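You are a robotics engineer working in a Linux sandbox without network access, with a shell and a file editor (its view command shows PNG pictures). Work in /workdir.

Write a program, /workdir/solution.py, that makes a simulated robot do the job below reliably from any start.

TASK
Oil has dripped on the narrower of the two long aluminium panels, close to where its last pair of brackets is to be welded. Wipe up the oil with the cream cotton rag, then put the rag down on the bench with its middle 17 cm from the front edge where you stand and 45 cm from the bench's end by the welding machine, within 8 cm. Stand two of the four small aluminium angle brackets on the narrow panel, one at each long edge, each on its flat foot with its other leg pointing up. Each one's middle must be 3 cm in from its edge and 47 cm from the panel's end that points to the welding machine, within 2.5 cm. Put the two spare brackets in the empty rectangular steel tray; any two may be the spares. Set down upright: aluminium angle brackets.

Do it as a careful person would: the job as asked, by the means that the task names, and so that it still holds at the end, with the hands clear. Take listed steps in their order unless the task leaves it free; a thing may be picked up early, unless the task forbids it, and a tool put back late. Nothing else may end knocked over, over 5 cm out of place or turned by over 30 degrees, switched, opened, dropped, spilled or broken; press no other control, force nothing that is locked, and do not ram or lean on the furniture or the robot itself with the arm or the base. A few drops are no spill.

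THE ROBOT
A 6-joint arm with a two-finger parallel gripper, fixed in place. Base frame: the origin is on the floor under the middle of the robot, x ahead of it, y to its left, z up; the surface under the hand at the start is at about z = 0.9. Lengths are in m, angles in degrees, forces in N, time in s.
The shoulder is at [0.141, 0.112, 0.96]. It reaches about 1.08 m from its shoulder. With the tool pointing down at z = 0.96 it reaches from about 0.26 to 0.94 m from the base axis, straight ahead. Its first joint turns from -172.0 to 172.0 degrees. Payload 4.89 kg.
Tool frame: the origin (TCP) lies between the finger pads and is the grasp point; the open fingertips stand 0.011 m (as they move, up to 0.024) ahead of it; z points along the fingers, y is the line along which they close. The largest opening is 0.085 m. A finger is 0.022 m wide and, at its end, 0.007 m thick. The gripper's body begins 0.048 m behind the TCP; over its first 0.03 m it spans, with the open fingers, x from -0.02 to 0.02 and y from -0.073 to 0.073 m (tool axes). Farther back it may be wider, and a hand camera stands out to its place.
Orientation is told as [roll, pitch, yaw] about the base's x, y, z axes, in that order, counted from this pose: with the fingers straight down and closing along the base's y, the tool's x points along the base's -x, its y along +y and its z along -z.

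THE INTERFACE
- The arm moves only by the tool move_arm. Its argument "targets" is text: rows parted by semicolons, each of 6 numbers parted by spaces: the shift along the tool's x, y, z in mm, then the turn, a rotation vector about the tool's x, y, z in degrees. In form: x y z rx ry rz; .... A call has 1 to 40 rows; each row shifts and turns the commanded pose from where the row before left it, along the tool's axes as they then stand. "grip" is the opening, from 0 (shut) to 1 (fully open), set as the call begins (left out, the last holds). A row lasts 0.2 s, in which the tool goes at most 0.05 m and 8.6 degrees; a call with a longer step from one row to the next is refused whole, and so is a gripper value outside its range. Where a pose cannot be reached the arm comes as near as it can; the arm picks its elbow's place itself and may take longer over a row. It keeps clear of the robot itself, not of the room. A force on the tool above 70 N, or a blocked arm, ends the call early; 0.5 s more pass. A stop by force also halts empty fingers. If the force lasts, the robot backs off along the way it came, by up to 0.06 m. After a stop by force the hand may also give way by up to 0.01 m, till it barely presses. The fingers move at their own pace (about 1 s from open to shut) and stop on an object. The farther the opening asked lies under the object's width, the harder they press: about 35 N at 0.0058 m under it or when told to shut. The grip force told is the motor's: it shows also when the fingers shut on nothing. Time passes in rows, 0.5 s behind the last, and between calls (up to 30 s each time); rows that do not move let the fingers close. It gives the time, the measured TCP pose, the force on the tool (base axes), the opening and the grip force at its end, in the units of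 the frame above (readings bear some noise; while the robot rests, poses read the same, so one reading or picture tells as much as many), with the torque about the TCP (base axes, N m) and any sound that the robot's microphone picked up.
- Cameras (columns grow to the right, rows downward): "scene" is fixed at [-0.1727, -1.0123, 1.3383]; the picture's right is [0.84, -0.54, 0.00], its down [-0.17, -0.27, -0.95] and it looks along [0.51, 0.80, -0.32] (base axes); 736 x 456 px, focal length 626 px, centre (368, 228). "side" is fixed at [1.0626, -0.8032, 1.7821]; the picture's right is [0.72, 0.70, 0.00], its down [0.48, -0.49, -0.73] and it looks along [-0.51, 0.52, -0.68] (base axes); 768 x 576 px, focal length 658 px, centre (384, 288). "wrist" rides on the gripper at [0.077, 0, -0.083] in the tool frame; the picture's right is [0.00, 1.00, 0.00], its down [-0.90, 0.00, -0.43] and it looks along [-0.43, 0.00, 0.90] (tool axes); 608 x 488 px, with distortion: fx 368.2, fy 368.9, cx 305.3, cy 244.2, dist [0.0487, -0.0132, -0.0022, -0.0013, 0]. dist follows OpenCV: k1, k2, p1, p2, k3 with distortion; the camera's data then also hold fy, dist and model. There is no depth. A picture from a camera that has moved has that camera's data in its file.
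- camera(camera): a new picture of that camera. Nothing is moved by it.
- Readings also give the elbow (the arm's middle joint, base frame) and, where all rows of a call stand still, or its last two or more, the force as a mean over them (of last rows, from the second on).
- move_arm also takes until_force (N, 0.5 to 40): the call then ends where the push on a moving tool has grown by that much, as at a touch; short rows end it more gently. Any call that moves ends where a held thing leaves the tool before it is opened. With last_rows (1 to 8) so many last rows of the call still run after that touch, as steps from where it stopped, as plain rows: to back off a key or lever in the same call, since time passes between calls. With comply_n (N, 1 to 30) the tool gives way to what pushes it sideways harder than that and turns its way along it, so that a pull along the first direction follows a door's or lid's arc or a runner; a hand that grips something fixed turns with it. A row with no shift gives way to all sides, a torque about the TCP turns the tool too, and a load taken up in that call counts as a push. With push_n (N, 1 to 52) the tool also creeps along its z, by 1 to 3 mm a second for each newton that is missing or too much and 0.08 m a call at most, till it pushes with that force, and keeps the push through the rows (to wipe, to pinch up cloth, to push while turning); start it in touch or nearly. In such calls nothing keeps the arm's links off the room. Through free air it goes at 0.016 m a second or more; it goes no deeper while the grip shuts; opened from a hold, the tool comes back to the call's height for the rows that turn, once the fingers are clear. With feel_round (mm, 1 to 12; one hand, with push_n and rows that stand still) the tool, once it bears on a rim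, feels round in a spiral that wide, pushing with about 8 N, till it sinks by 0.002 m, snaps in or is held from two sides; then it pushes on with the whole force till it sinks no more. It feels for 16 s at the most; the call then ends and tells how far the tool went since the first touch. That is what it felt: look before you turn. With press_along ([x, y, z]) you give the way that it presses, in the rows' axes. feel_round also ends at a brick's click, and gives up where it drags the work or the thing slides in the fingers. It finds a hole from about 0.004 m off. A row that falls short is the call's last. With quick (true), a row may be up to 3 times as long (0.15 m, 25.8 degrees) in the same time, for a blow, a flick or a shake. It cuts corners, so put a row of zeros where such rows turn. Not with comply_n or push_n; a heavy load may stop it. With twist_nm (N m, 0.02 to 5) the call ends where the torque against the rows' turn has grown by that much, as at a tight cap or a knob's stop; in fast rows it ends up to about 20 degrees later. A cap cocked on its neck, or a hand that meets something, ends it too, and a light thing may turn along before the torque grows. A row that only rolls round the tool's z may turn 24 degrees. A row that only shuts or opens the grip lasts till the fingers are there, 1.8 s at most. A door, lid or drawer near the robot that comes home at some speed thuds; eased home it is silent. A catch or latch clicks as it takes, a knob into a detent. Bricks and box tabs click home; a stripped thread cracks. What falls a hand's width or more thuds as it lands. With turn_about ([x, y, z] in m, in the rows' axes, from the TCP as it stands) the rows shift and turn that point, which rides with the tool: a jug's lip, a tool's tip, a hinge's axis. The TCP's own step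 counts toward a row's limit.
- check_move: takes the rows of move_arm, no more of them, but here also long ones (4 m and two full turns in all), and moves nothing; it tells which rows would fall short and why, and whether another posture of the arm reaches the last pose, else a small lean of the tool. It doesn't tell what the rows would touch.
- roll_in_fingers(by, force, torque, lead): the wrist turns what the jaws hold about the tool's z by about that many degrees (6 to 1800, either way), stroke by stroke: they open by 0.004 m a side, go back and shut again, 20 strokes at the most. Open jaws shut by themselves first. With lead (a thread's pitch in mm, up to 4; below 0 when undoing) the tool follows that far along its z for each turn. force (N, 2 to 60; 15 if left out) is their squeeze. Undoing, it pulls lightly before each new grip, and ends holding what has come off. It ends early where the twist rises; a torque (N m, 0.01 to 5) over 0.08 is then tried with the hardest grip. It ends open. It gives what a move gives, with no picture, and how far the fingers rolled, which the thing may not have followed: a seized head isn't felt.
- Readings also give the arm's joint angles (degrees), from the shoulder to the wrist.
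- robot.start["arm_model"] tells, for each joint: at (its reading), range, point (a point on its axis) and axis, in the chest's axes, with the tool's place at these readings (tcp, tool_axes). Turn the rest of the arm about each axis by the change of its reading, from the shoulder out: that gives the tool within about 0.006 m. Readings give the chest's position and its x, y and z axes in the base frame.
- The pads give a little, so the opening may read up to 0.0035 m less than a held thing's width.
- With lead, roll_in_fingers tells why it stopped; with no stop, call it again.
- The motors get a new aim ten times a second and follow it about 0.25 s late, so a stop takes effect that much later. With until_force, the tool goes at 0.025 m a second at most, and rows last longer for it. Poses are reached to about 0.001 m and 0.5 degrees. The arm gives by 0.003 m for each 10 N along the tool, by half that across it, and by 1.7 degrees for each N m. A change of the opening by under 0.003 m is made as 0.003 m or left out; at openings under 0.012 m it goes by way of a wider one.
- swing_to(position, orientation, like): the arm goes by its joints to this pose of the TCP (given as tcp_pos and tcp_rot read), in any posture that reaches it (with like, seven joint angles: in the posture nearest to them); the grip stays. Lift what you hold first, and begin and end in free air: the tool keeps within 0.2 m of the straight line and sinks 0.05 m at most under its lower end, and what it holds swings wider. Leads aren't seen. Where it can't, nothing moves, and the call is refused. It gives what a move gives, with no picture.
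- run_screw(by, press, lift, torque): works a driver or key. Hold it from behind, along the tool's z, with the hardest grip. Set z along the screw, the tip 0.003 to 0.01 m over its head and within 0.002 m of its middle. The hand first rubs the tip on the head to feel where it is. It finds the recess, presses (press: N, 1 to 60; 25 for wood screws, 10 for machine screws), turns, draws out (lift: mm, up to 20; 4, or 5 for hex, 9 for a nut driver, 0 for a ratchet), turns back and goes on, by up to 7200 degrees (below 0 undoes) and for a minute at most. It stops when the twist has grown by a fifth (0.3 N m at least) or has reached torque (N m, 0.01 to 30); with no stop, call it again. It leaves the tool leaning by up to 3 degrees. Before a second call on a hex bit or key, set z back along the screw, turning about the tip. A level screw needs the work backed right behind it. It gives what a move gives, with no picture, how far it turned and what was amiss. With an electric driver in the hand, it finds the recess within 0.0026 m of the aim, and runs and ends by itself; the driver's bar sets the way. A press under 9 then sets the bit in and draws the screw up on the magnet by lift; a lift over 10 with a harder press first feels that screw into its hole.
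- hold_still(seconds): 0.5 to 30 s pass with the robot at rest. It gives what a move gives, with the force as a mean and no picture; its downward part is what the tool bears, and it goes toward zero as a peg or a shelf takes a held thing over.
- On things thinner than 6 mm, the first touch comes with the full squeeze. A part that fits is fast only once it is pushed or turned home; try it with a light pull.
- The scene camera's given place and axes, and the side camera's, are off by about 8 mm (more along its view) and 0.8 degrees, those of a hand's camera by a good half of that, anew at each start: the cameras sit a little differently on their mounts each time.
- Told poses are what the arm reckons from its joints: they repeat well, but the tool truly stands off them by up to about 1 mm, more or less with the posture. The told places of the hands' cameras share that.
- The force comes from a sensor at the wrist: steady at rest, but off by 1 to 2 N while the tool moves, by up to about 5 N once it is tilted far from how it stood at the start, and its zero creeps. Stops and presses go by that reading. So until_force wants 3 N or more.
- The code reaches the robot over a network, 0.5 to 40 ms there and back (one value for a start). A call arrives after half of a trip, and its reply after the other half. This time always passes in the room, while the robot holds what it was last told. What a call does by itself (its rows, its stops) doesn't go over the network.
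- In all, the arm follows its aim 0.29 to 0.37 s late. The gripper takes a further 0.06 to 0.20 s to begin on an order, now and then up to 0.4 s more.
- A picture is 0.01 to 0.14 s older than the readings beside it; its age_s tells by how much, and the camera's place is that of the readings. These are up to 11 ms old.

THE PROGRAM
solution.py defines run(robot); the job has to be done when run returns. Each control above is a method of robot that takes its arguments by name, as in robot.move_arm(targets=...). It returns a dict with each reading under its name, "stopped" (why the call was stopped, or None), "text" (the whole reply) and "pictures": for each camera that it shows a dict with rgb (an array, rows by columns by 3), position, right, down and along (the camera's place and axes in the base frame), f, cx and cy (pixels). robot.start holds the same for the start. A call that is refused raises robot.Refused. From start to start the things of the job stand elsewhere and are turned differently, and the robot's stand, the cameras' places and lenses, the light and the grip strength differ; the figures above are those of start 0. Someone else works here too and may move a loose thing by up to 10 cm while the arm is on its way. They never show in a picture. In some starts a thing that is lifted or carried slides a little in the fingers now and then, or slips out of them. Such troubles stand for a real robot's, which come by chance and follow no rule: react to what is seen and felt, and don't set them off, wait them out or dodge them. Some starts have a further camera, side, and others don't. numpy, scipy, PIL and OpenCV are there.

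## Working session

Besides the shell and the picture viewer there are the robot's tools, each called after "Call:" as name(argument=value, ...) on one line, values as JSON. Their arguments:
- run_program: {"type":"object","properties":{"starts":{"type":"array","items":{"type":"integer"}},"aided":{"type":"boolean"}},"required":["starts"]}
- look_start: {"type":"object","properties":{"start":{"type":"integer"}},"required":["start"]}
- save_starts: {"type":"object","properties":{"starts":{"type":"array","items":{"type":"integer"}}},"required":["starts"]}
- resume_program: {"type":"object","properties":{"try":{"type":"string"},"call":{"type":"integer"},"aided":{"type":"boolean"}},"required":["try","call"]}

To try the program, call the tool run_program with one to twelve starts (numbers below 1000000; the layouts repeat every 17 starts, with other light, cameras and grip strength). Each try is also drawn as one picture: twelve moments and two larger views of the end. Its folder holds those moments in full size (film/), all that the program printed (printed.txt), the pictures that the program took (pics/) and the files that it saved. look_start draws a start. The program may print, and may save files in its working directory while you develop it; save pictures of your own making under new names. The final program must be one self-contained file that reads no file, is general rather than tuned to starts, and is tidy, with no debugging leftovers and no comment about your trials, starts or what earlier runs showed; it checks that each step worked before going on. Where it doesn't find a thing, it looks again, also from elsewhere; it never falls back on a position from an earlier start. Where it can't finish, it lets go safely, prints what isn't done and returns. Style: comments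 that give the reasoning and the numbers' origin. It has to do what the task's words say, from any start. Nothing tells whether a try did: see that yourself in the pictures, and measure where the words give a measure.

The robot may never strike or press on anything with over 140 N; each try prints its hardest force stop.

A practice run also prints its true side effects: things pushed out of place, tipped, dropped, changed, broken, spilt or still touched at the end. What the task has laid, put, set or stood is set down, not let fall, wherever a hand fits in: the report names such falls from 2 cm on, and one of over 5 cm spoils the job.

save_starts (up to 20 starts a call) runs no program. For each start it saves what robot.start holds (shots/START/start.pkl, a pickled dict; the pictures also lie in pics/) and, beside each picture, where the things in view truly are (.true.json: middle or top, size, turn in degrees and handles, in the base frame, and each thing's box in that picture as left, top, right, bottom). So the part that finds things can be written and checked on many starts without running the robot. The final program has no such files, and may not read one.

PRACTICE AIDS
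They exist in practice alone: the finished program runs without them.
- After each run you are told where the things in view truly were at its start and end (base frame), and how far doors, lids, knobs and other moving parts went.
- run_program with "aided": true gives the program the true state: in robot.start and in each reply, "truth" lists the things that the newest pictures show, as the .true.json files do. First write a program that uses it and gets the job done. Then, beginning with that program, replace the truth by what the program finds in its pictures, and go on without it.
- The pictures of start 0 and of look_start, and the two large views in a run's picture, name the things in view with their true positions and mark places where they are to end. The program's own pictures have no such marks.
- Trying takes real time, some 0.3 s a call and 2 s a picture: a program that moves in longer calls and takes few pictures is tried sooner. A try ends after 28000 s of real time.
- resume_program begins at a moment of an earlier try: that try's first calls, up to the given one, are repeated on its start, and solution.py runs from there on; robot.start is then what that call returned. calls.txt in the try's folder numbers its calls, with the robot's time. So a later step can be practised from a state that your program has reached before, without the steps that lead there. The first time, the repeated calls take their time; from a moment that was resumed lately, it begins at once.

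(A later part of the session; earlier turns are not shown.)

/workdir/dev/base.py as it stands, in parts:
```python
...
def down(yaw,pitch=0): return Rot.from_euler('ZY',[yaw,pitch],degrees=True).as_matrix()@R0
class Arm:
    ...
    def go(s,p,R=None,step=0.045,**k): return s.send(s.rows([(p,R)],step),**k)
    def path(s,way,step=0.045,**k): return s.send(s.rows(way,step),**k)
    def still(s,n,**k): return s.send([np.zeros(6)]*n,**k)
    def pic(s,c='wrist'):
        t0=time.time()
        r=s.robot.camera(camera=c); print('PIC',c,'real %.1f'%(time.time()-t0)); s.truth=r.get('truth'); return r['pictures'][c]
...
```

Call:
run_program(starts=[0], aided=true)

```text
start 0: the program ran to its end; ended at 25 s after 27 calls; force stops 0; side effects: none; picture: runs/003_start0/film.png
truly, at the start (base frame, m): cotton rag middle [0.306, -0.377, 0.901], its own corners [[0.221, -0.242, 0.901], [0.171, -0.454, 0.901], [0.384, -0.506, 0.901], [0.435, -0.294, 0.901]], 100% lying open; front strip on the welding bench top [0.339, -0.297, 0.9], turned -135.0 degrees; aluminium bracket middle [0.697, -0.021, 0.913], turned -135.0 degrees; narrow aluminium panel middle [1.494, 0.444, 0.913], turned -135.0 degrees; aluminium bracket middle [0.597, -0.107, 0.913], turned -155.0 degrees; aluminium bracket middle [0.552, 0.016, 0.913], turned 154.0 degrees; steel tray top [0.851, 0.068, 0.903], turned 31.0 degrees; aluminium bracket middle [0.494, -0.177, 0.913], turned -119.0 degrees; steel tray middle [0.851, 0.068, 0.915], turned 31.0 degrees
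truly, at the end (base frame, m): cotton rag middle [0.306, -0.377, 0.901], its own corners [[0.221, -0.242, 0.901], [0.171, -0.454, 0.901], [0.384, -0.506, 0.901], [0.435, -0.294, 0.901]], 100% lying open; front strip on the welding bench top [0.339, -0.297, 0.9], turned -135.0 degrees; aluminium bracket middle [0.697, -0.021, 0.913], turned -135.0 degrees; narrow aluminium panel middle [1.494, 0.444, 0.913], turned -135.0 degrees; aluminium bracket middle [0.597, -0.107, 0.913], turned -155.0 degrees; aluminium bracket middle [0.552, 0.016, 0.913], turned 154.0 degrees; steel tray top [0.851, 0.068, 0.903], turned 31.0 degrees; aluminium bracket middle [0.494, -0.177, 0.913], turned -119.0 degrees; steel tray middle [0.851, 0.068, 0.915], turned 31.0 degrees
l 1.9
MOVE {} 3 real 2.1 | time: 19.1 ; tcp_pos: [0.5963, -0.1066, 1.0128] ; tcp_rot: [-0.1, 0.2, -64.7] ; contact_force: [-0.1, 0.0, 0.8] ; ft_torque: [0.01, -0.01, 0.01] ; finger_gap: 0.085 ; grip_force: 0.0 ; joint angles: [-25.4, 8.1, 0.0, 100.6, 108.5, 90.0, 39.2] ; elbow: [0.1171, -0.019, 1.3809] ; joints allow a turn about the tool's z of: [130.0, -210.0] ; chest position: [-0.0, -0.0, 0.96] ; chest axes: [[1.0, 0.0, 0.0], [0.0, 1.0, 0.0], [0.0, 0.0, 1.0]] []
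PIC wrist real 1.3
MOVE {} 2 real 1.4 | time: 20.2 ; tcp_pos: [0.5973, -0.107, 0.9536] ; tcp_rot: [0.1, -0.1, -65.0] ; contact_force: [0.3, 0.7, 0.0] ; ft_torque: [-0.08, 0.04, 0.03] ; finger_gap: 0.085 ; grip_force: 0.0 ; joint angles: [-25.4, 11.3, 0.0, 106.3, 117.7, 90.0, 39.6] ; elbow: [0.1379, -0.029, 1.377] ; joints allow a turn about the tool's z of: [130.0, -210.0] ; chest position: [0.0001, -0.0, 0.96] ; chest axes: [[1.0, 0.0, -0.0001], [0.0, 1.0, 0.0], [0.0001, 0.0, 1.0]] []
PIC wrist real 1.3
MOVE {} 2 real 1.1 | time: 21.3 ; tcp_pos: [0.5968, -0.1068, 1.0125] ; tcp_rot: [0.1, -0.2, -65.0] ; contact_force: [0.6, 0.1, -0.8] ; ft_torque: [0.0, 0.09, 0.0] ; finger_gap: 0.085 ; grip_force: 0.0 ; joint angles: [-25.4, 8.0, 0.0, 100.9, 109.1, 90.0, 39.6] ; elbow: [0.1161, -0.0189, 1.381] ; joints allow a turn about the tool's z of: [130.0, -210.0] ; chest position: [-0.0, -0.0, 0.96] ; chest axes: [[1.0, 0.0, 0.0], [0.0, 1.0, 0.0], [0.0, 0.0, 1.0]] []
MOVE {'grip': 0.4} 1 real 2.1 | time: 23.0 ; tcp_pos: [0.5969, -0.1068, 1.0123] ; tcp_rot: [0.1, -0.1, -65.0] ; contact_force: [0.5, 0.2, -0.7] ; mean force: [0.27, -0.08, -0.53] ; ft_torque: [-0.03, 0.06, 0.0] ; finger_gap: 0.0343 ; grip_force: 0.0 ; joint angles: [-25.4, 8.0, 0.0, 100.9, 109.0, 90.0, 39.6] ; elbow: [0.1161, -0.0189, 1.381] ; joints allow a turn about the tool's z of: [130.0, -210.0] ; chest position: [-0.0, -0.0, 0.96] ; chest axes: [[1.0, 0.0, 0.0], [0.0, 1.0, 0.0], [0.0, 0.0, 1.0]] []
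PIC wrist real 1.8
MOVE {'grip': 0.0} 1 real 1.4 | time: 24.5 ; tcp_pos: [0.5969, -0.1068, 1.0123] ; tcp_rot: [0.1, -0.1, -65.0] ; contact_force: [0.0, 0.0, -0.6] ; mean force: [0.26, -0.08, -0.49] ; ft_torque: [-0.01, 0.0, 0.0] ; finger_gap: 0.0 ; grip_force: 28.2 ; joint angles: [-25.4, 8.0, 0.0, 100.9, 109.0, 90.0, 39.6] ; elbow: [0.1161, -0.0189, 1.381] ; joints allow a turn about the tool's z of: [130.0, -210.0] ; chest position: [-0.0, -0.0, 0.96] ; chest axes: [[1.0, 0.0, 0.0], [0.0, 1.0, 0.0], [0.0, 0.0, 1.0]] []
PIC wrist real 1.4
```

```bash
cd /workdir; ls -R runs/003_start0 | head -70; head -c 6000 runs/003_start0/printed.txt; cat runs/003_start0/calls.txt | cut -c1-150 | head -20
cat > dev/mont.py <<'E'
import sys,cv2,numpy as np
out,cols,w=sys.argv[1],int(sys.argv[2]),int(sys.argv[3]); ims=[]
for f in sys.argv[4:]:
    im=cv2.imread(f); h=int(w*0.8); s=min(w/im.shape[1],h/im.shape[0]); im=cv2.resize(im,None,fx=s,fy=s,interpolation=cv2.INTER_AREA if s<1 else cv2.INTER_CUBIC)
    c=np.zeros((h,w,3),np.uint8); c[:im.shape[0],:im.shape[1]]=im[:h,:w]
    cv2.putText(c,f.split('/')[-1][:-4],(5,15),0,0.5,(0,0,255),1); ims.append(c)
while len(ims)%cols: ims.append(ims[0]*0)
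cv2.imwrite(out,np.vstack([np.hstack(ims[i:i+cols]) for i in range(0,len(ims),cols)]))
E
python3 dev/mont.py pics/a.jpg 3 608 $(ls runs/003_start0/pics/*wrist.png | tail -n +3)
```

```text
runs/003_start0:
calls.txt
film
film.png
pics
printed.txt
solution.py

runs/003_start0/film:
00_0s.png
01_0s.png
02_7s.png
03_7s.png
04_12s.png
05_12s.png
06_18s.png
07_18s.png
08_23s.png
09_23s.png
10_25s.png
11_25s.png

runs/003_start0/pics:
000_scene.json
000_scene.png
000_side.json
000_side.png
000_wrist.json
000_wrist.png
002_wrist.json
002_wrist.png
003_wrist.json
003_wrist.png
005_wrist.json
005_wrist.png
008_wrist.json
008_wrist.png
010_wrist.json
010_wrist.png
012_wrist.json
012_wrist.png
015_wrist.json
015_wrist.png
017_wrist.json
017_wrist.png
021_wrist.json
021_wrist.png
023_wrist.json
023_wrist.png
025_wrist.json
025_wrist.png
029_wrist.json
029_wrist.png
031_wrist.json
031_wrist.png
[{'name': 'cotton rag', 'centre': [0.306, -0.377, 0.901], 'corners': [[0.384, -0.506, 0.901], [0.435, -0.294, 0.901], [0.221, -0.242, 0.901], [0.171, -0.454, 0.901]], 'top_z': 0.903, 'own_corners': [[0.221, -0.242, 0.901], [0.171, -0.454, 0.901], [0.384, -0.506, 0.901], [0.435, -0.294, 0.901]], 'lies_open': 1.0}, {'name': 'front strip on the welding bench', 'top': [0.339, -0.297, 0.9], 'size': [1.4, 0.25], 'yaw': -135.0}, {'name': 'aluminium bracket', 'centre': [0.697, -0.021, 0.913], 'size': [0.05, 0.025, 0.027], 'yaw': -135.0, 'tilt': 0, 'foot_top_z': [0.9, 0.927]}, {'name': 'narrow aluminium panel', 'centre': [1.494, 0.444, 0.913], 'size': [3.0, 0.151, 0.025], 'yaw': -135.0, 'tilt': 0, 'foot_top_z': [0.9, 0.925]}, {'name': 'aluminium bracket', 'centre': [0.597, -0.107, 0.913], 'size': [0.05, 0.025, 0.027], 'yaw': -155.0, 'tilt': 0, 'foot_top_z': [0.9, 0.927]}, {'name': 'aluminium bracket',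 'centre': [0.552, 0.016, 0.913], 'size': [0.05, 0.025, 0.027], 'yaw': 154.0, 'tilt': 0, 'foot_top_z': [0.9, 0.927]}, {'name': 'steel tray', 'top': [0.851, 0.068, 0.903], 'size': [0.22, 0.12], 'yaw': 31.0}, {'name': 'aluminium bracket', 'centre': [0.494, -0.177, 0.913], 'size': [0.05, 0.025, 0.027], 'yaw': -119.0, 'tilt': 0, 'foot_top_z': [0.9, 0.927]}, {'name': 'steel tray', 'centre': [0.851, 0.068, 0.915], 'size': [0.24, 0.135, 0.03], 'yaw': 31.0, 'tilt': 0, 'foot_top_z': [0.9, 0.93]}]
MOVE {} 7 real 3.1 | time: 2.1 ; tcp_pos: [0.4737, -0.2741, 1.3421] ; tcp_rot: [0.1, 25.2, -44.7] ; contact_force: [0.6, -0.3, 0.0] ; ft_torque: [0.05, 0.1, -0.01] ; finger_gap: 0.085 ; grip_force: 0.1 ; joint angles: [-48.4, 30.2, 0.0, 14.9, 20.0, 91.5, -3.3] ; elbow: [0.2069, -0.1552, 1.3271] ; joints allow a turn about the tool's z of: [170.0, -170.0] ; chest position: [-0.0, -0.0001, 0.96] ; chest axes: [[1.0, -0.0001, 0.0], [0.0001, 1.0, 0.0001], [0.0, -0.0001, 1.0]] []
PIC wrist real 1.6
{'stopped': None, 'text': 'taken', 'taken': '', 'truth': [{'name': 'cotton rag', 'centre': [0.306, -0.377, 0.901], 'corners': [[0.384, -0.506, 0.901], [0.435, -0.294, 0.901], [0.221, -0.242, 0.901], [0.171, -0.454, 0.901]], 'top_z': 0.903, 'own_corners': [[0.221, -0.242, 0.901], [0.171, -0.454, 0.901], [0.384, -0.506, 0.901], [0.435, -0.294, 0.901]], 'lies_open': 1.0}, {'name': 'front strip on the welding bench', 'top': [0.339, -0.297, 0.9], 'size': [1.4, 0.25], 'yaw': -135.0}, {'name': 'aluminium bracket', 'centre': [0.697, -0.021, 0.913], 'size': [0.05, 0.025, 0.027], 'yaw': -135.0, 'tilt': 0, 'foot_top_z': [0.9, 0.927]}, {'name': 'narrow aluminium panel', 'centre': [1.494, 0.444, 0.913], 'size': [3.0, 0.151, 0.025], 'yaw': -135.0, 'tilt': 0, 'foot_top_z': [0.9, 0.925]}, {'name': 'aluminium bracket',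 'centre': [0.597, -0.107, 0.913], 'size': [0.05, 0.025, 0.027], 'yaw': -155.0, 'tilt': 0, 'foot_top_z': [0.9, 0.927]}, {'name': 'aluminium bracket', 'centre': [0.552, 0.016, 0.913], 'size': [0.05, 0.025, 0.027], 'yaw': 154.0, 'tilt': 0, 'foot_top_z': [0.9, 0.927]}, {'name': 'steel tray', 'top': [0.851, 0.068, 0.903], 'size': [0.22, 0.12], 'yaw': 31.0}, {'name': 'aluminium bracket', 'centre': [0.494, -0.177, 0.913], 'size': [0.05, 0.025, 0.027], 'yaw': -119.0, 'tilt': 0, 'foot_top_z': [0.9, 0.927]}]}
MOVE {} 7 real 1.6 | time: 3.7 ; tcp_pos: [0.5468, -0.149, 1.3396] ; tcp_rot: [-0.2, 25.5, -29.0] ; contact_force: [0.6, -1.4, 1.2] ; ft_torque: [0.15, 0.0, -0.08] ; finger_gap: 0.085 ; grip_force: 0.0 ; joint angles: [-31.6, 37.6, 0.0, 1.6, 13.7, 91.4, -2.3] ; elbow: [0.2841, -0.1301, 1.297] ; out of reach, approached as far as the arm can: row 4 (row 4: joint 3 at its end (1 is at the shoulder); short by 0.034 m and 4.0 degrees) ; joints allow a turn about the tool's z of: [170.0, -170.0] ; chest position: [-0.0, -0.0, 0.96] ; chest axes: [[1.0, 0.0002, 0.0], [-0.0002, 1.0, 0.0], [0.0, 0.0, 1.0]] []
PIC wrist real 1.4
MOVE {} 13 real 4.3 | time: 6.5 ; tcp_pos: [0.2574, -0.4702, 1.339] ; tcp_rot: [0.1, 25.4, -66.7] ; contact_force: [1.4, 1.1, -0.2] ; ft_torque: [-0.13, 0.16, 0.1] ; finger_gap: 0.085 ; grip_force: 0.1 ; joint angles: [-79.8, 37.5, 0.0, 2.0, 14.7, 95.5, -11.8] ; elbow: [0.113, -0.253, 1.2969] ; out of reach, approached as far as the arm can: row 10 (row 10: joint 3 at its end (1 is at the shoulder); short by 0.017 m and 1.0 degrees) ; joints allow a turn about the tool's z of: [180.0, -160.0] ; chest position: [-0.0, -0.0, 0.96] ; chest axes: [[1.0, -0.0002, 0.0], [0.0002, 1.0, 0.0], [0.0, 0.0, 1.0]] []
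PIC wrist real 2.0
MOVE {} 8 real 1.6 | time: 7.5 ; tcp_pos: [0.2475, -0.4773, 1.3381] ; tcp_rot: [-0.2, 24.9, -67.7] ; contact_force: [2.2, 0.0, -0.4] ; ft_torque: [0.01, 0.27, 0.1] ; finger_gap: 0.085 ; grip_force: 0.1 ; joint angles: [-80.9, 37.1, 0.0, 2.9, 15.7, 95.7, -12.1] ; elbow: [0.107, -0.2518, 1.2989] ; out of reach, approached as far as the arm can: row 1 (row 1: joint 3 at its end (1 is at the shoulder); short by 0.032 m and 2.0 degrees) ; joints allow a turn about the tool's z of: [180.0, -160.0] ; chest position: [-0.0, -0.0, 0.96] ; chest axes: [[1.0, 0.0, 0.0], [0.0, 1.0, 0.0], [0.0, 0.0, 1.0]] []
PIC wrist real 1.3
MOVE {} 13 real 4.0 | time: 10.9 ; tcp_pos: [0.5971, -0.1062, 1.1154] ; tcp_rot: [0.1, -0.1, 24.9] ; contact_force: [0.5, 0.3, -0.2] ; ft_torque: [-0.04, 0.04, 0.01] ; finger_gap: 0.085 ; grip_force: 0.1 ; joint angles: [-25.4, 5.4, 0.0, 88.4, 93.7, 89.8, -50.3] ; elbow: [0.0989, -0.0108, 1.3829] ; joints allow a turn about the tool's z of: [220.0, -120.0] ; chest position: [-0.0, 0.0001, 0.96] ; chest axes: [[1.0, 0.0001, 0.0], [-0.0001, 1.0, 0.0], [0.0, 0.0, 1.0]] []
PIC wrist real 1.5
MOVE {} 3 real 1.8 | time: 12.2 ; tcp_pos: [0.5978, -0.1068, 1.0131] ; tcp_rot: [0.0, -0.4, 25.3] ; contact_force: [1.1, -0.1, -0.1] ; ft_torque: [0.0, 0.14, 0.01] ; finger_gap: 0.085 ; grip_force: 0.0 ; joint angles: [-25.5, 8.0, 0.0, 100.7, 108.9, 89.7, -50.8] ; elbow: [0.117, -0.0191, 1.381] ; joints allow a turn about the tool's z of: [220.0, -120.0] ; chest position: [-0.0, -0.0, 0.96] ; chest axes: [[11 2.1 s move_arm
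2 2.1 s camera
3 2.2 s camera
4 3.7 s move_arm
5 3.7 s camera
6 6.5 s move_arm
7 6.6 s camera
8 7.5 s move_arm
9 7.5 s camera
10 10.9 s move_arm
11 11.0 s camera
12 12.2 s move_arm
13 12.3 s camera
14 13.4 s move_arm
15 13.4 s camera
16 14.5 s move_arm
17 17.5 s move_arm
18 17.6 s camera
19 19.1 s move_arm
20 19.1 s camera
```

View /workdir/pics/a.jpg

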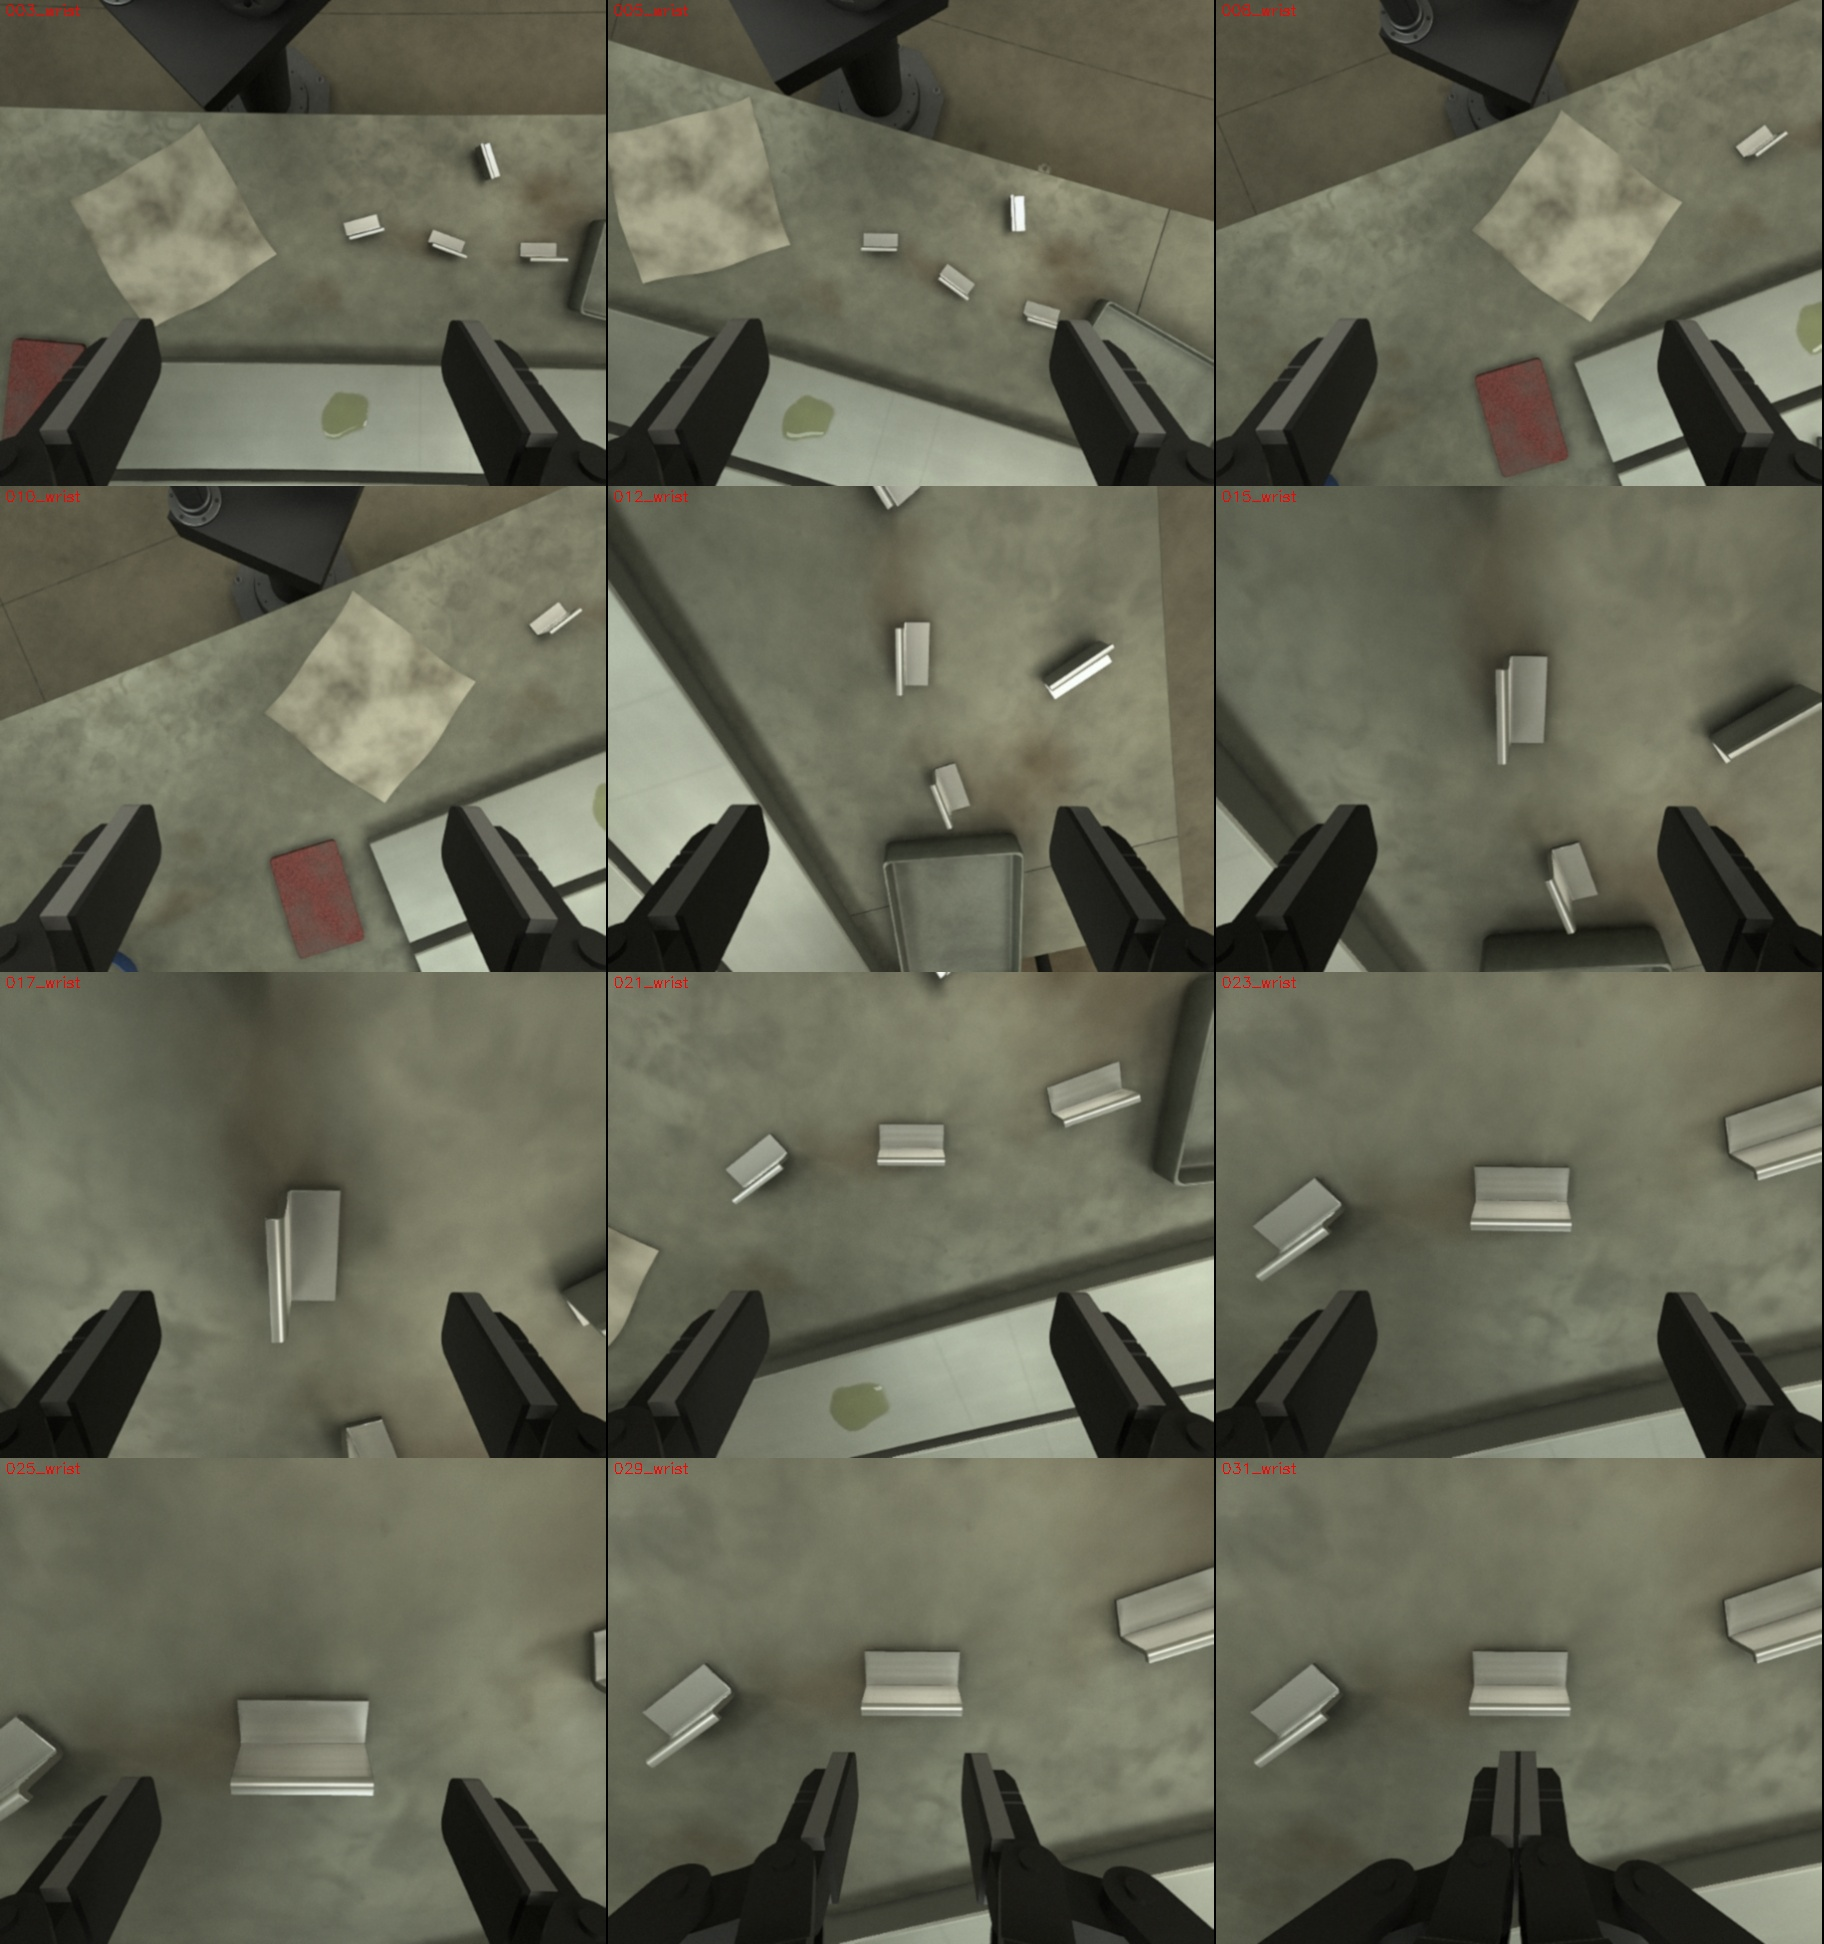

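```bash
cd /workdir; cat >> dev/base.py <<'E'
class View:
    def __init__(s,pic):
        s.rgb=np.asarray(pic['rgb']); s.c=np.array(pic['position'],float)
        s.A=np.array([pic['right'],pic['down'],pic['along']],float)
        s.K=np.array([[pic['f'],0,pic['cx']],[0,pic.get('fy',pic['f']),pic['cy']],[0,0,1.]])
        s.dist=np.array(pic.get('dist',np.zeros(5)),float)
    def project(s,P):
        P=np.asarray(P,float); q=(P-s.c)@s.A.T; x=q[...,0]/q[...,2]; y=q[...,1]/q[...,2]
        k1,k2,p1,p2,k3=s.dist; r=x*x+y*y; g=1+r*(k1+r*(k2+r*k3))
        return np.stack([(x*g+2*p1*x*y+p2*(r+2*x*x))*s.K[0,0]+s.K[0,2],(y*g+p1*(r+2*y*y)+2*p2*x*y)*s.K[1,1]+s.K[1,2]],-1)
    def onplane(s,px,z):
        n=cv2.undistortPoints(np.asarray(px,float).reshape(-1,1,2),s.K,s.dist).reshape(-1,2)
        d=np.c_[n,np.ones(len(n))]@s.A
        return s.c+d*((z-s.c[2])/d[:,2])[:,None]
E
sed -i "s/r\['text'\].replace('\\\\n',' ; ')\[:600\],list(r.get('pictures',{}))/' ; '.join(l for l in r['text'].split('\\\\n') if not l.startswith(('chest','elbow','joint')))/" dev/base.py; grep -n MOVE dev/base.py
python3 -c "
import sys;sys.path.insert(0,'dev')
from base import *
s=pickle.load(open('shots/0/start.pkl','rb'))
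v=View(s['pictures']['wrist'])
P=v.onplane([[103,270],[57,268],[148,278],[100,239],[125,300]],0.925);print(P)
d=P[:,:2]-[0.38,-0.563];print(d@[.7071,.7071],d@[.7071,-.7071])
"
cat dev/base.py > solution.py; cat >> solution.py <<'E'
def run(robot):
    a=Arm(robot)
    T=robot.start['truth']
    rag=[t for t in T if 'rag' in t['name']][0]
    P=[t for t in T if 'narrow' in t['name']][0]
    u=np.array([.7071,.7071,0]);v=np.array([.7071,-.7071,0])
    o=np.array(P['centre'])-1.5*u-0.0755*v; o[2]=0
    W=lambda a,b,z:o+a*u+b*v+[0,0,z]
    def pics():
        a.pic('wrist');a.pic('scene');a.pic('side'); print([t for t in a.truth if 'rag' in t['name']])
    c=np.array(rag['centre']); R=down(-45)
    a.go([c[0],c[1],0.96],R,grip=0.7)
    a.go([c[0],c[1],0.90],R,until_force=4)
    pics()
    a.still(8,grip=0,push_n=6)
    pics()
    a.go([c[0],c[1],1.12],R)
    pics()
    a.go(W(0.33,0.07,1.12),R)
    a.go(W(0.33,0.07,0.98),R)
    pics()
    a.go(W(0.33,0.07,0.93),R,until_force=4)
    pics()
    z=a.p[2]
    a.path([(W(0.37,0.07,z),R),(W(0.29,0.07,z),R)],step=0.015,push_n=8)
    pics()
    a.go(W(0.29,0.07,1.12),R)
    a.go(W(0.15,0.0,1.15),R)
    pics()
E
```

```text
26:            print('MOVE',k,len(rows),'real %.1f'%(time.time()-t0),'|',' ; '.join(l for l in r['text'].split('\n') if not l.startswith(('chest','elbow','joint'))))
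[[ 0.66183908 -0.38388747  0.925     ]
 [ 0.65976274 -0.42257838  0.925     ]
 [ 0.67012615 -0.34642366  0.925     ]
 [ 0.63176944 -0.37930633  0.925     ]
 [ 0.69349801 -0.37144909  0.925     ]]
[0.32593888 0.29711236 0.35828933 0.30791596 0.35712009] [0.07263794 0.09852811 0.05200707 0.04813638 0.08622879]
```

Call:
run_program(starts=[0], aided=true)

```text
start 0: the program ran to its end; ended at 23 s after 31 calls; force stops 0; side effects: rag is still touched; picture: runs/004_start0/film.png
truly, at the start (base frame, m): cotton rag middle [0.306, -0.377, 0.901], its own corners [[0.221, -0.242, 0.901], [0.171, -0.454, 0.901], [0.384, -0.506, 0.901], [0.435, -0.294, 0.901]], 100% lying open; front strip on the welding bench top [0.339, -0.297, 0.9], turned -135.0 degrees; aluminium bracket middle [0.697, -0.021, 0.913], turned -135.0 degrees; narrow aluminium panel middle [1.494, 0.444, 0.913], turned -135.0 degrees; aluminium bracket middle [0.597, -0.107, 0.913], turned -155.0 degrees; aluminium bracket middle [0.552, 0.016, 0.913], turned 154.0 degrees; steel tray top [0.851, 0.068, 0.903], turned 31.0 degrees; aluminium bracket middle [0.494, -0.177, 0.913], turned -119.0 degrees; steel tray middle [0.851, 0.068, 0.915], turned 31.0 degrees
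truly, at the end (base frame, m): cotton rag middle [0.492, -0.456, 1.08], its own corners [[0.502, -0.415, 1.018], [0.475, -0.443, 1.001], [0.524, -0.502, 1.023], [0.526, -0.437, 1.029]], 19% lying open; front strip on the welding bench top [0.339, -0.297, 0.9], turned -135.0 degrees; aluminium bracket middle [0.697, -0.021, 0.913], turned -135.0 degrees; narrow aluminium panel middle [1.494, 0.444, 0.913], turned -135.0 degrees; aluminium bracket middle [0.597, -0.107, 0.913], turned -155.0 degrees; aluminium bracket middle [0.552, 0.016, 0.913], turned 154.0 degrees; steel tray top [0.851, 0.068, 0.903], turned 31.0 degrees; aluminium bracket middle [0.494, -0.177, 0.913], turned -119.0 degrees; scouring pad middle [0.347, -0.672, 0.905], turned -50.0 degrees; scriber middle [0.754, -0.588, 0.929], turned -65.0 degrees
02 ; grip_force: 34.8
PIC wrist real 2.1
PIC scene real 2.0
PIC side real 2.1
[{'name': 'cotton rag', 'centre': [0.667, -0.376, 0.941], 'corners': [[0.736, -0.405, 0.932], [0.698, -0.279, 0.934], [0.604, -0.339, 0.93], [0.682, -0.466, 0.931]], 'top_z': 0.976, 'own_corners': [[0.694, -0.299, 0.931], [0.623, -0.389, 0.927], [0.721, -0.43, 0.926], [0.695, -0.381, 0.926]], 'lies_open': 0.29}]
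MOVE {'until_force': 4} 2 real 15.1 | time: 17.3 ; tcp_pos: [0.6627, -0.3798, 0.9526] ; tcp_rot: [0.0, -0.2, -45.0] ; contact_force: [0.7, 0.4, 3.0] ; ft_torque: [-0.07, 0.07, 0.03] ; finger_gap: 0.002 ; grip_force: 34.4 ; stopped in row 2: the force on the tool changed by as much as was asked; the commanded pose now lies on the row's line, as far along as the tool got
PIC wrist real 1.9
PIC scene real 2.2
PIC side real 2.3
[{'name': 'cotton rag', 'centre': [0.668, -0.374, 0.933], 'corners': [[0.736, -0.404, 0.933], [0.698, -0.277, 0.935], [0.604, -0.335, 0.932], [0.684, -0.465, 0.932]], 'top_z': 0.956, 'own_corners': [[0.693, -0.295, 0.93], [0.623, -0.389, 0.927], [0.721, -0.43, 0.927], [0.695, -0.381, 0.926]], 'lies_open': 0.3}]
MOVE {'push_n': 8} 9 real 22.8 | time: 19.9 ; tcp_pos: [0.6352, -0.4066, 0.9519] ; tcp_rot: [0.1, 0.1, -45.0] ; contact_force: [2.4, 1.7, 7.6] ; ft_torque: [0.03, 0.07, 0.03] ; finger_gap: 0.002 ; grip_force: 35.2
PIC wrist real 1.9
PIC scene real 2.0
PIC side real 2.2
[{'name': 'cotton rag', 'centre': [0.641, -0.401, 0.933], 'corners': [[0.709, -0.432, 0.933], [0.665, -0.289, 0.932], [0.577, -0.362, 0.932], [0.656, -0.493, 0.932]], 'top_z': 0.956, 'own_corners': [[0.668, -0.294, 0.926], [0.595, -0.416, 0.927], [0.694, -0.456, 0.926], [0.666, -0.41, 0.926]], 'lies_open': 0.31}]
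MOVE {} 4 real 12.0 | time: 21.5 ; tcp_pos: [0.6343, -0.4089, 1.1164] ; tcp_rot: [-0.1, 0.4, -45.0] ; contact_force: [0.4, 0.2, 0.1] ; ft_torque: [-0.04, 0.06, 0.01] ; finger_gap: 0.002 ; grip_force: 34.7
MOVE {} 4 real 11.0 | time: 23.0 ; tcp_pos: [0.4857, -0.4573, 1.1503] ; tcp_rot: [-0.1, -0.1, -44.9] ; contact_force: [0.2, 0.2, -0.7] ; ft_torque: [-0.02, 0.05, 0.03] ; finger_gap: 0.002 ; grip_force: 34.9
PIC wrist real 2.2
PIC scene real 1.7
PIC side real 1.9
[{'name': 'cotton rag', 'centre': [0.492, -0.457, 1.08], 'corners': [[0.559, -0.481, 1.069], [0.46, -0.389, 1.069], [0.425, -0.411, 1.072], [0.504, -0.532, 1.065]], 'top_z': 1.146, 'own_corners': [[0.502, -0.416, 1.018], [0.474, -0.443, 1.001], [0.523, -0.503, 1.023], [0.526, -0.439, 1.029]], 'lies_open': 0.19}]
```

```bash
cd /workdir; grep MOVE runs/004_start0/printed.txt | cut -c1-330; python3 dev/mont.py pics/a.jpg 4 480 $(ls runs/004_start0/pics/*wrist.png | tail -n +2) $(ls runs/004_start0/pics/*scene.png | tail -n +2) $(ls runs/004_start0/pics/*side.png | tail -n 2)
```

```text
MOVE {'grip': 0.7} 9 real 3.9 | time: 2.5 ; tcp_pos: [0.3056, -0.3773, 0.9599] ; tcp_rot: [0.2, -0.3, -45.2] ; contact_force: [1.6, 0.3, 0.2] ; ft_torque: [-0.04, 0.22, 0.01] ; finger_gap: 0.0593 ; grip_force: 0.1
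MOVE {'until_force': 4} 2 real 7.4 | time: 5.1 ; tcp_pos: [0.3061, -0.3768, 0.9205] ; tcp_rot: [0.0, 0.3, -45.1] ; contact_force: [0.6, 0.0, 1.4] ; ft_torque: [0.01, 0.1, 0.0] ; finger_gap: 0.0593 ; grip_force: 0.1 ; stopped in row 2: the force on the tool changed by as much as was asked; the commanded pose now lies on the row's
MOVE {'grip': 0, 'push_n': 6} 8 real 22.5 | time: 9.3 ; tcp_pos: [0.3062, -0.3777, 0.9253] ; tcp_rot: [-0.1, 0.1, -45.0] ; contact_force: [0.2, 1.1, 4.8] ; mean force: [0.4, 0.72, 5.9] ; ft_torque: [-0.01, 0.06, 0.02] ; finger_gap: 0.002 ; grip_force: 34.7
MOVE {} 5 real 10.2 | time: 11.1 ; tcp_pos: [0.3059, -0.3758, 1.1184] ; tcp_rot: [-0.1, 0.2, -45.0] ; contact_force: [1.0, 0.3, -0.7] ; ft_torque: [-0.06, 0.14, 0.01] ; finger_gap: 0.002 ; grip_force: 34.9
MOVE {} 8 real 14.1 | time: 13.6 ; tcp_pos: [0.6636, -0.3787, 1.12] ; tcp_rot: [0.1, -0.1, -45.0] ; contact_force: [1.0, -0.3, -0.3] ; ft_torque: [0.02, 0.13, 0.02] ; finger_gap: 0.002 ; grip_force: 35.0
MOVE {} 4 real 10.1 | time: 15.1 ; tcp_pos: [0.6626, -0.3807, 0.9798] ; tcp_rot: [0.0, -0.2, -45.0] ; contact_force: [0.8, 0.1, 0.3] ; ft_torque: [-0.03, 0.1, 0.03] ; finger_gap: 0.002 ; grip_force: 34.8
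MOVE {'until_force': 4} 2 real 15.1 | time: 17.3 ; tcp_pos: [0.6627, -0.3798, 0.9526] ; tcp_rot: [0.0, -0.2, -45.0] ; contact_force: [0.7, 0.4, 3.0] ; ft_torque: [-0.07, 0.07, 0.03] ; finger_gap: 0.002 ; grip_force: 34.4 ; stopped in row 2: the force on the tool changed by as much as was asked; the commanded pose now lies on the
MOVE {'push_n': 8} 9 real 22.8 | time: 19.9 ; tcp_pos: [0.6352, -0.4066, 0.9519] ; tcp_rot: [0.1, 0.1, -45.0] ; contact_force: [2.4, 1.7, 7.6] ; ft_torque: [0.03, 0.07, 0.03] ; finger_gap: 0.002 ; grip_force: 35.2
MOVE {} 4 real 12.0 | time: 21.5 ; tcp_pos: [0.6343, -0.4089, 1.1164] ; tcp_rot: [-0.1, 0.4, -45.0] ; contact_force: [0.4, 0.2, 0.1] ; ft_torque: [-0.04, 0.06, 0.01] ; finger_gap: 0.002 ; grip_force: 34.7
MOVE {} 4 real 11.0 | time: 23.0 ; tcp_pos: [0.4857, -0.4573, 1.1503] ; tcp_rot: [-0.1, -0.1, -44.9] ; contact_force: [0.2, 0.2, -0.7] ; ft_torque: [-0.02, 0.05, 0.03] ; finger_gap: 0.002 ; grip_force: 34.9
```

View /workdir/pics/a.jpg

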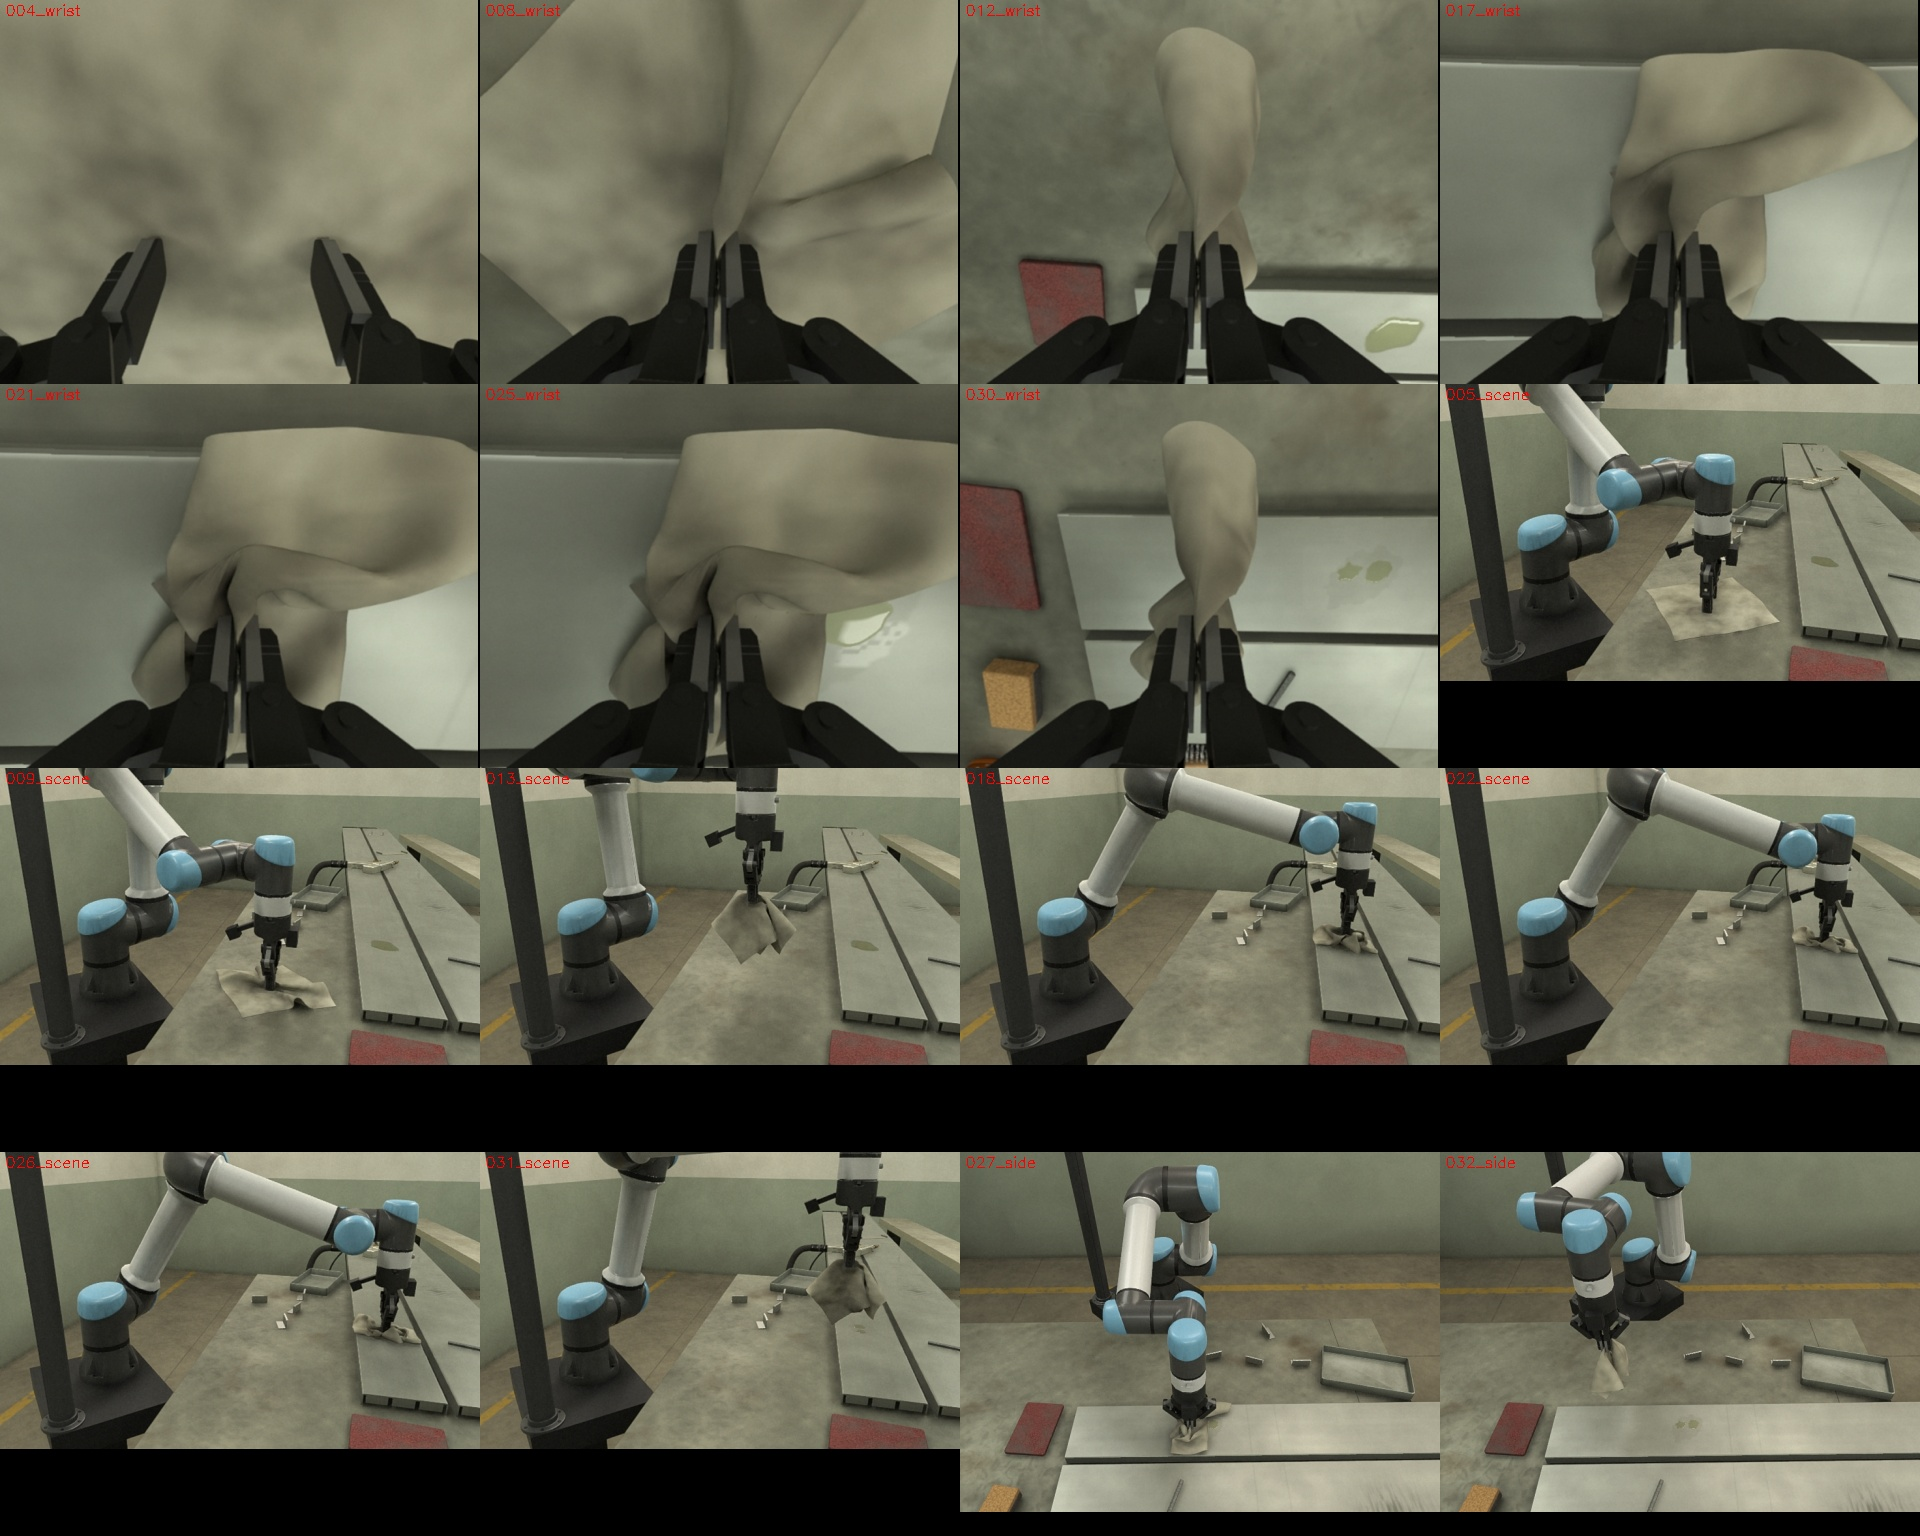

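```bash
cd /workdir; python3 -c "
import cv2,numpy as np
a=cv2.imread('runs/004_start0/pics/030_wrist.png')[180:300,440:608]
b=cv2.imread('runs/004_start0/pics/025_wrist.png')[260:380,420:588]
cv2.imwrite('pics/a.png',np.hstack([cv2.resize(x,None,fx=4,fy=4,interpolation=cv2.INTER_CUBIC) for x in (a,b)]))"; tail -8 runs/004_start0/calls.txt
cat dev/base.py > solution.py; cat >> solution.py <<'E'
def run(robot):
    a=Arm(robot)
    u=np.array([.7071,.7071,0]);v=np.array([.7071,-.7071,0])
    o=np.array([0.38,-0.563,0])
    W=lambda a,b,z:o+a*u+b*v+[0,0,z]
    R=down(-45)
    def check():
        a.path([(np.r_[a.p[:2],1.1],R),(W(0.22,0.07,1.1),R)]); a.pic()
    a.go(W(0.22,0.07,1.1),R); a.pic()
    for k in range(2):
        a.path([(W(0.33,0.07,1.1),R),(W(0.33,0.07,0.962),R)])
        a.go(W(0.33,0.07,0.93),R,until_force=4)
        z=a.p[2]
        way=[]
        for i,vv in enumerate([0.04,0.055,0.07,0.085,0.10]):
            e=[0.27,0.39][::1 if i%2==0 else -1]
            way+=[(W(e[0],vv,z),R),(W(e[1],vv,z),R)]
        a.path(way,step=0.025,push_n=8)
        a.pic()
        check()
    a.path([(W(0.22,0.07,1.12),R),(W(-0.12,-0.197,1.12),R),(W(-0.12,-0.197,0.94),R)])
    a.pic()
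    a.still(1,grip=0.6)
    a.go(W(-0.12,-0.197,1.12),R,grip=1)
    a.pic()
    for uu in (0.33,0.2,0.45):
        a.go(W(uu,0.07,1.05),R);a.pic()
E
```

```text
24 19.9 s camera
25 20.0 s camera
26 20.0 s camera
27 21.5 s move_arm
28 23.0 s move_arm
29 23.0 s camera
30 23.0 s camera
31 23.1 s camera
```

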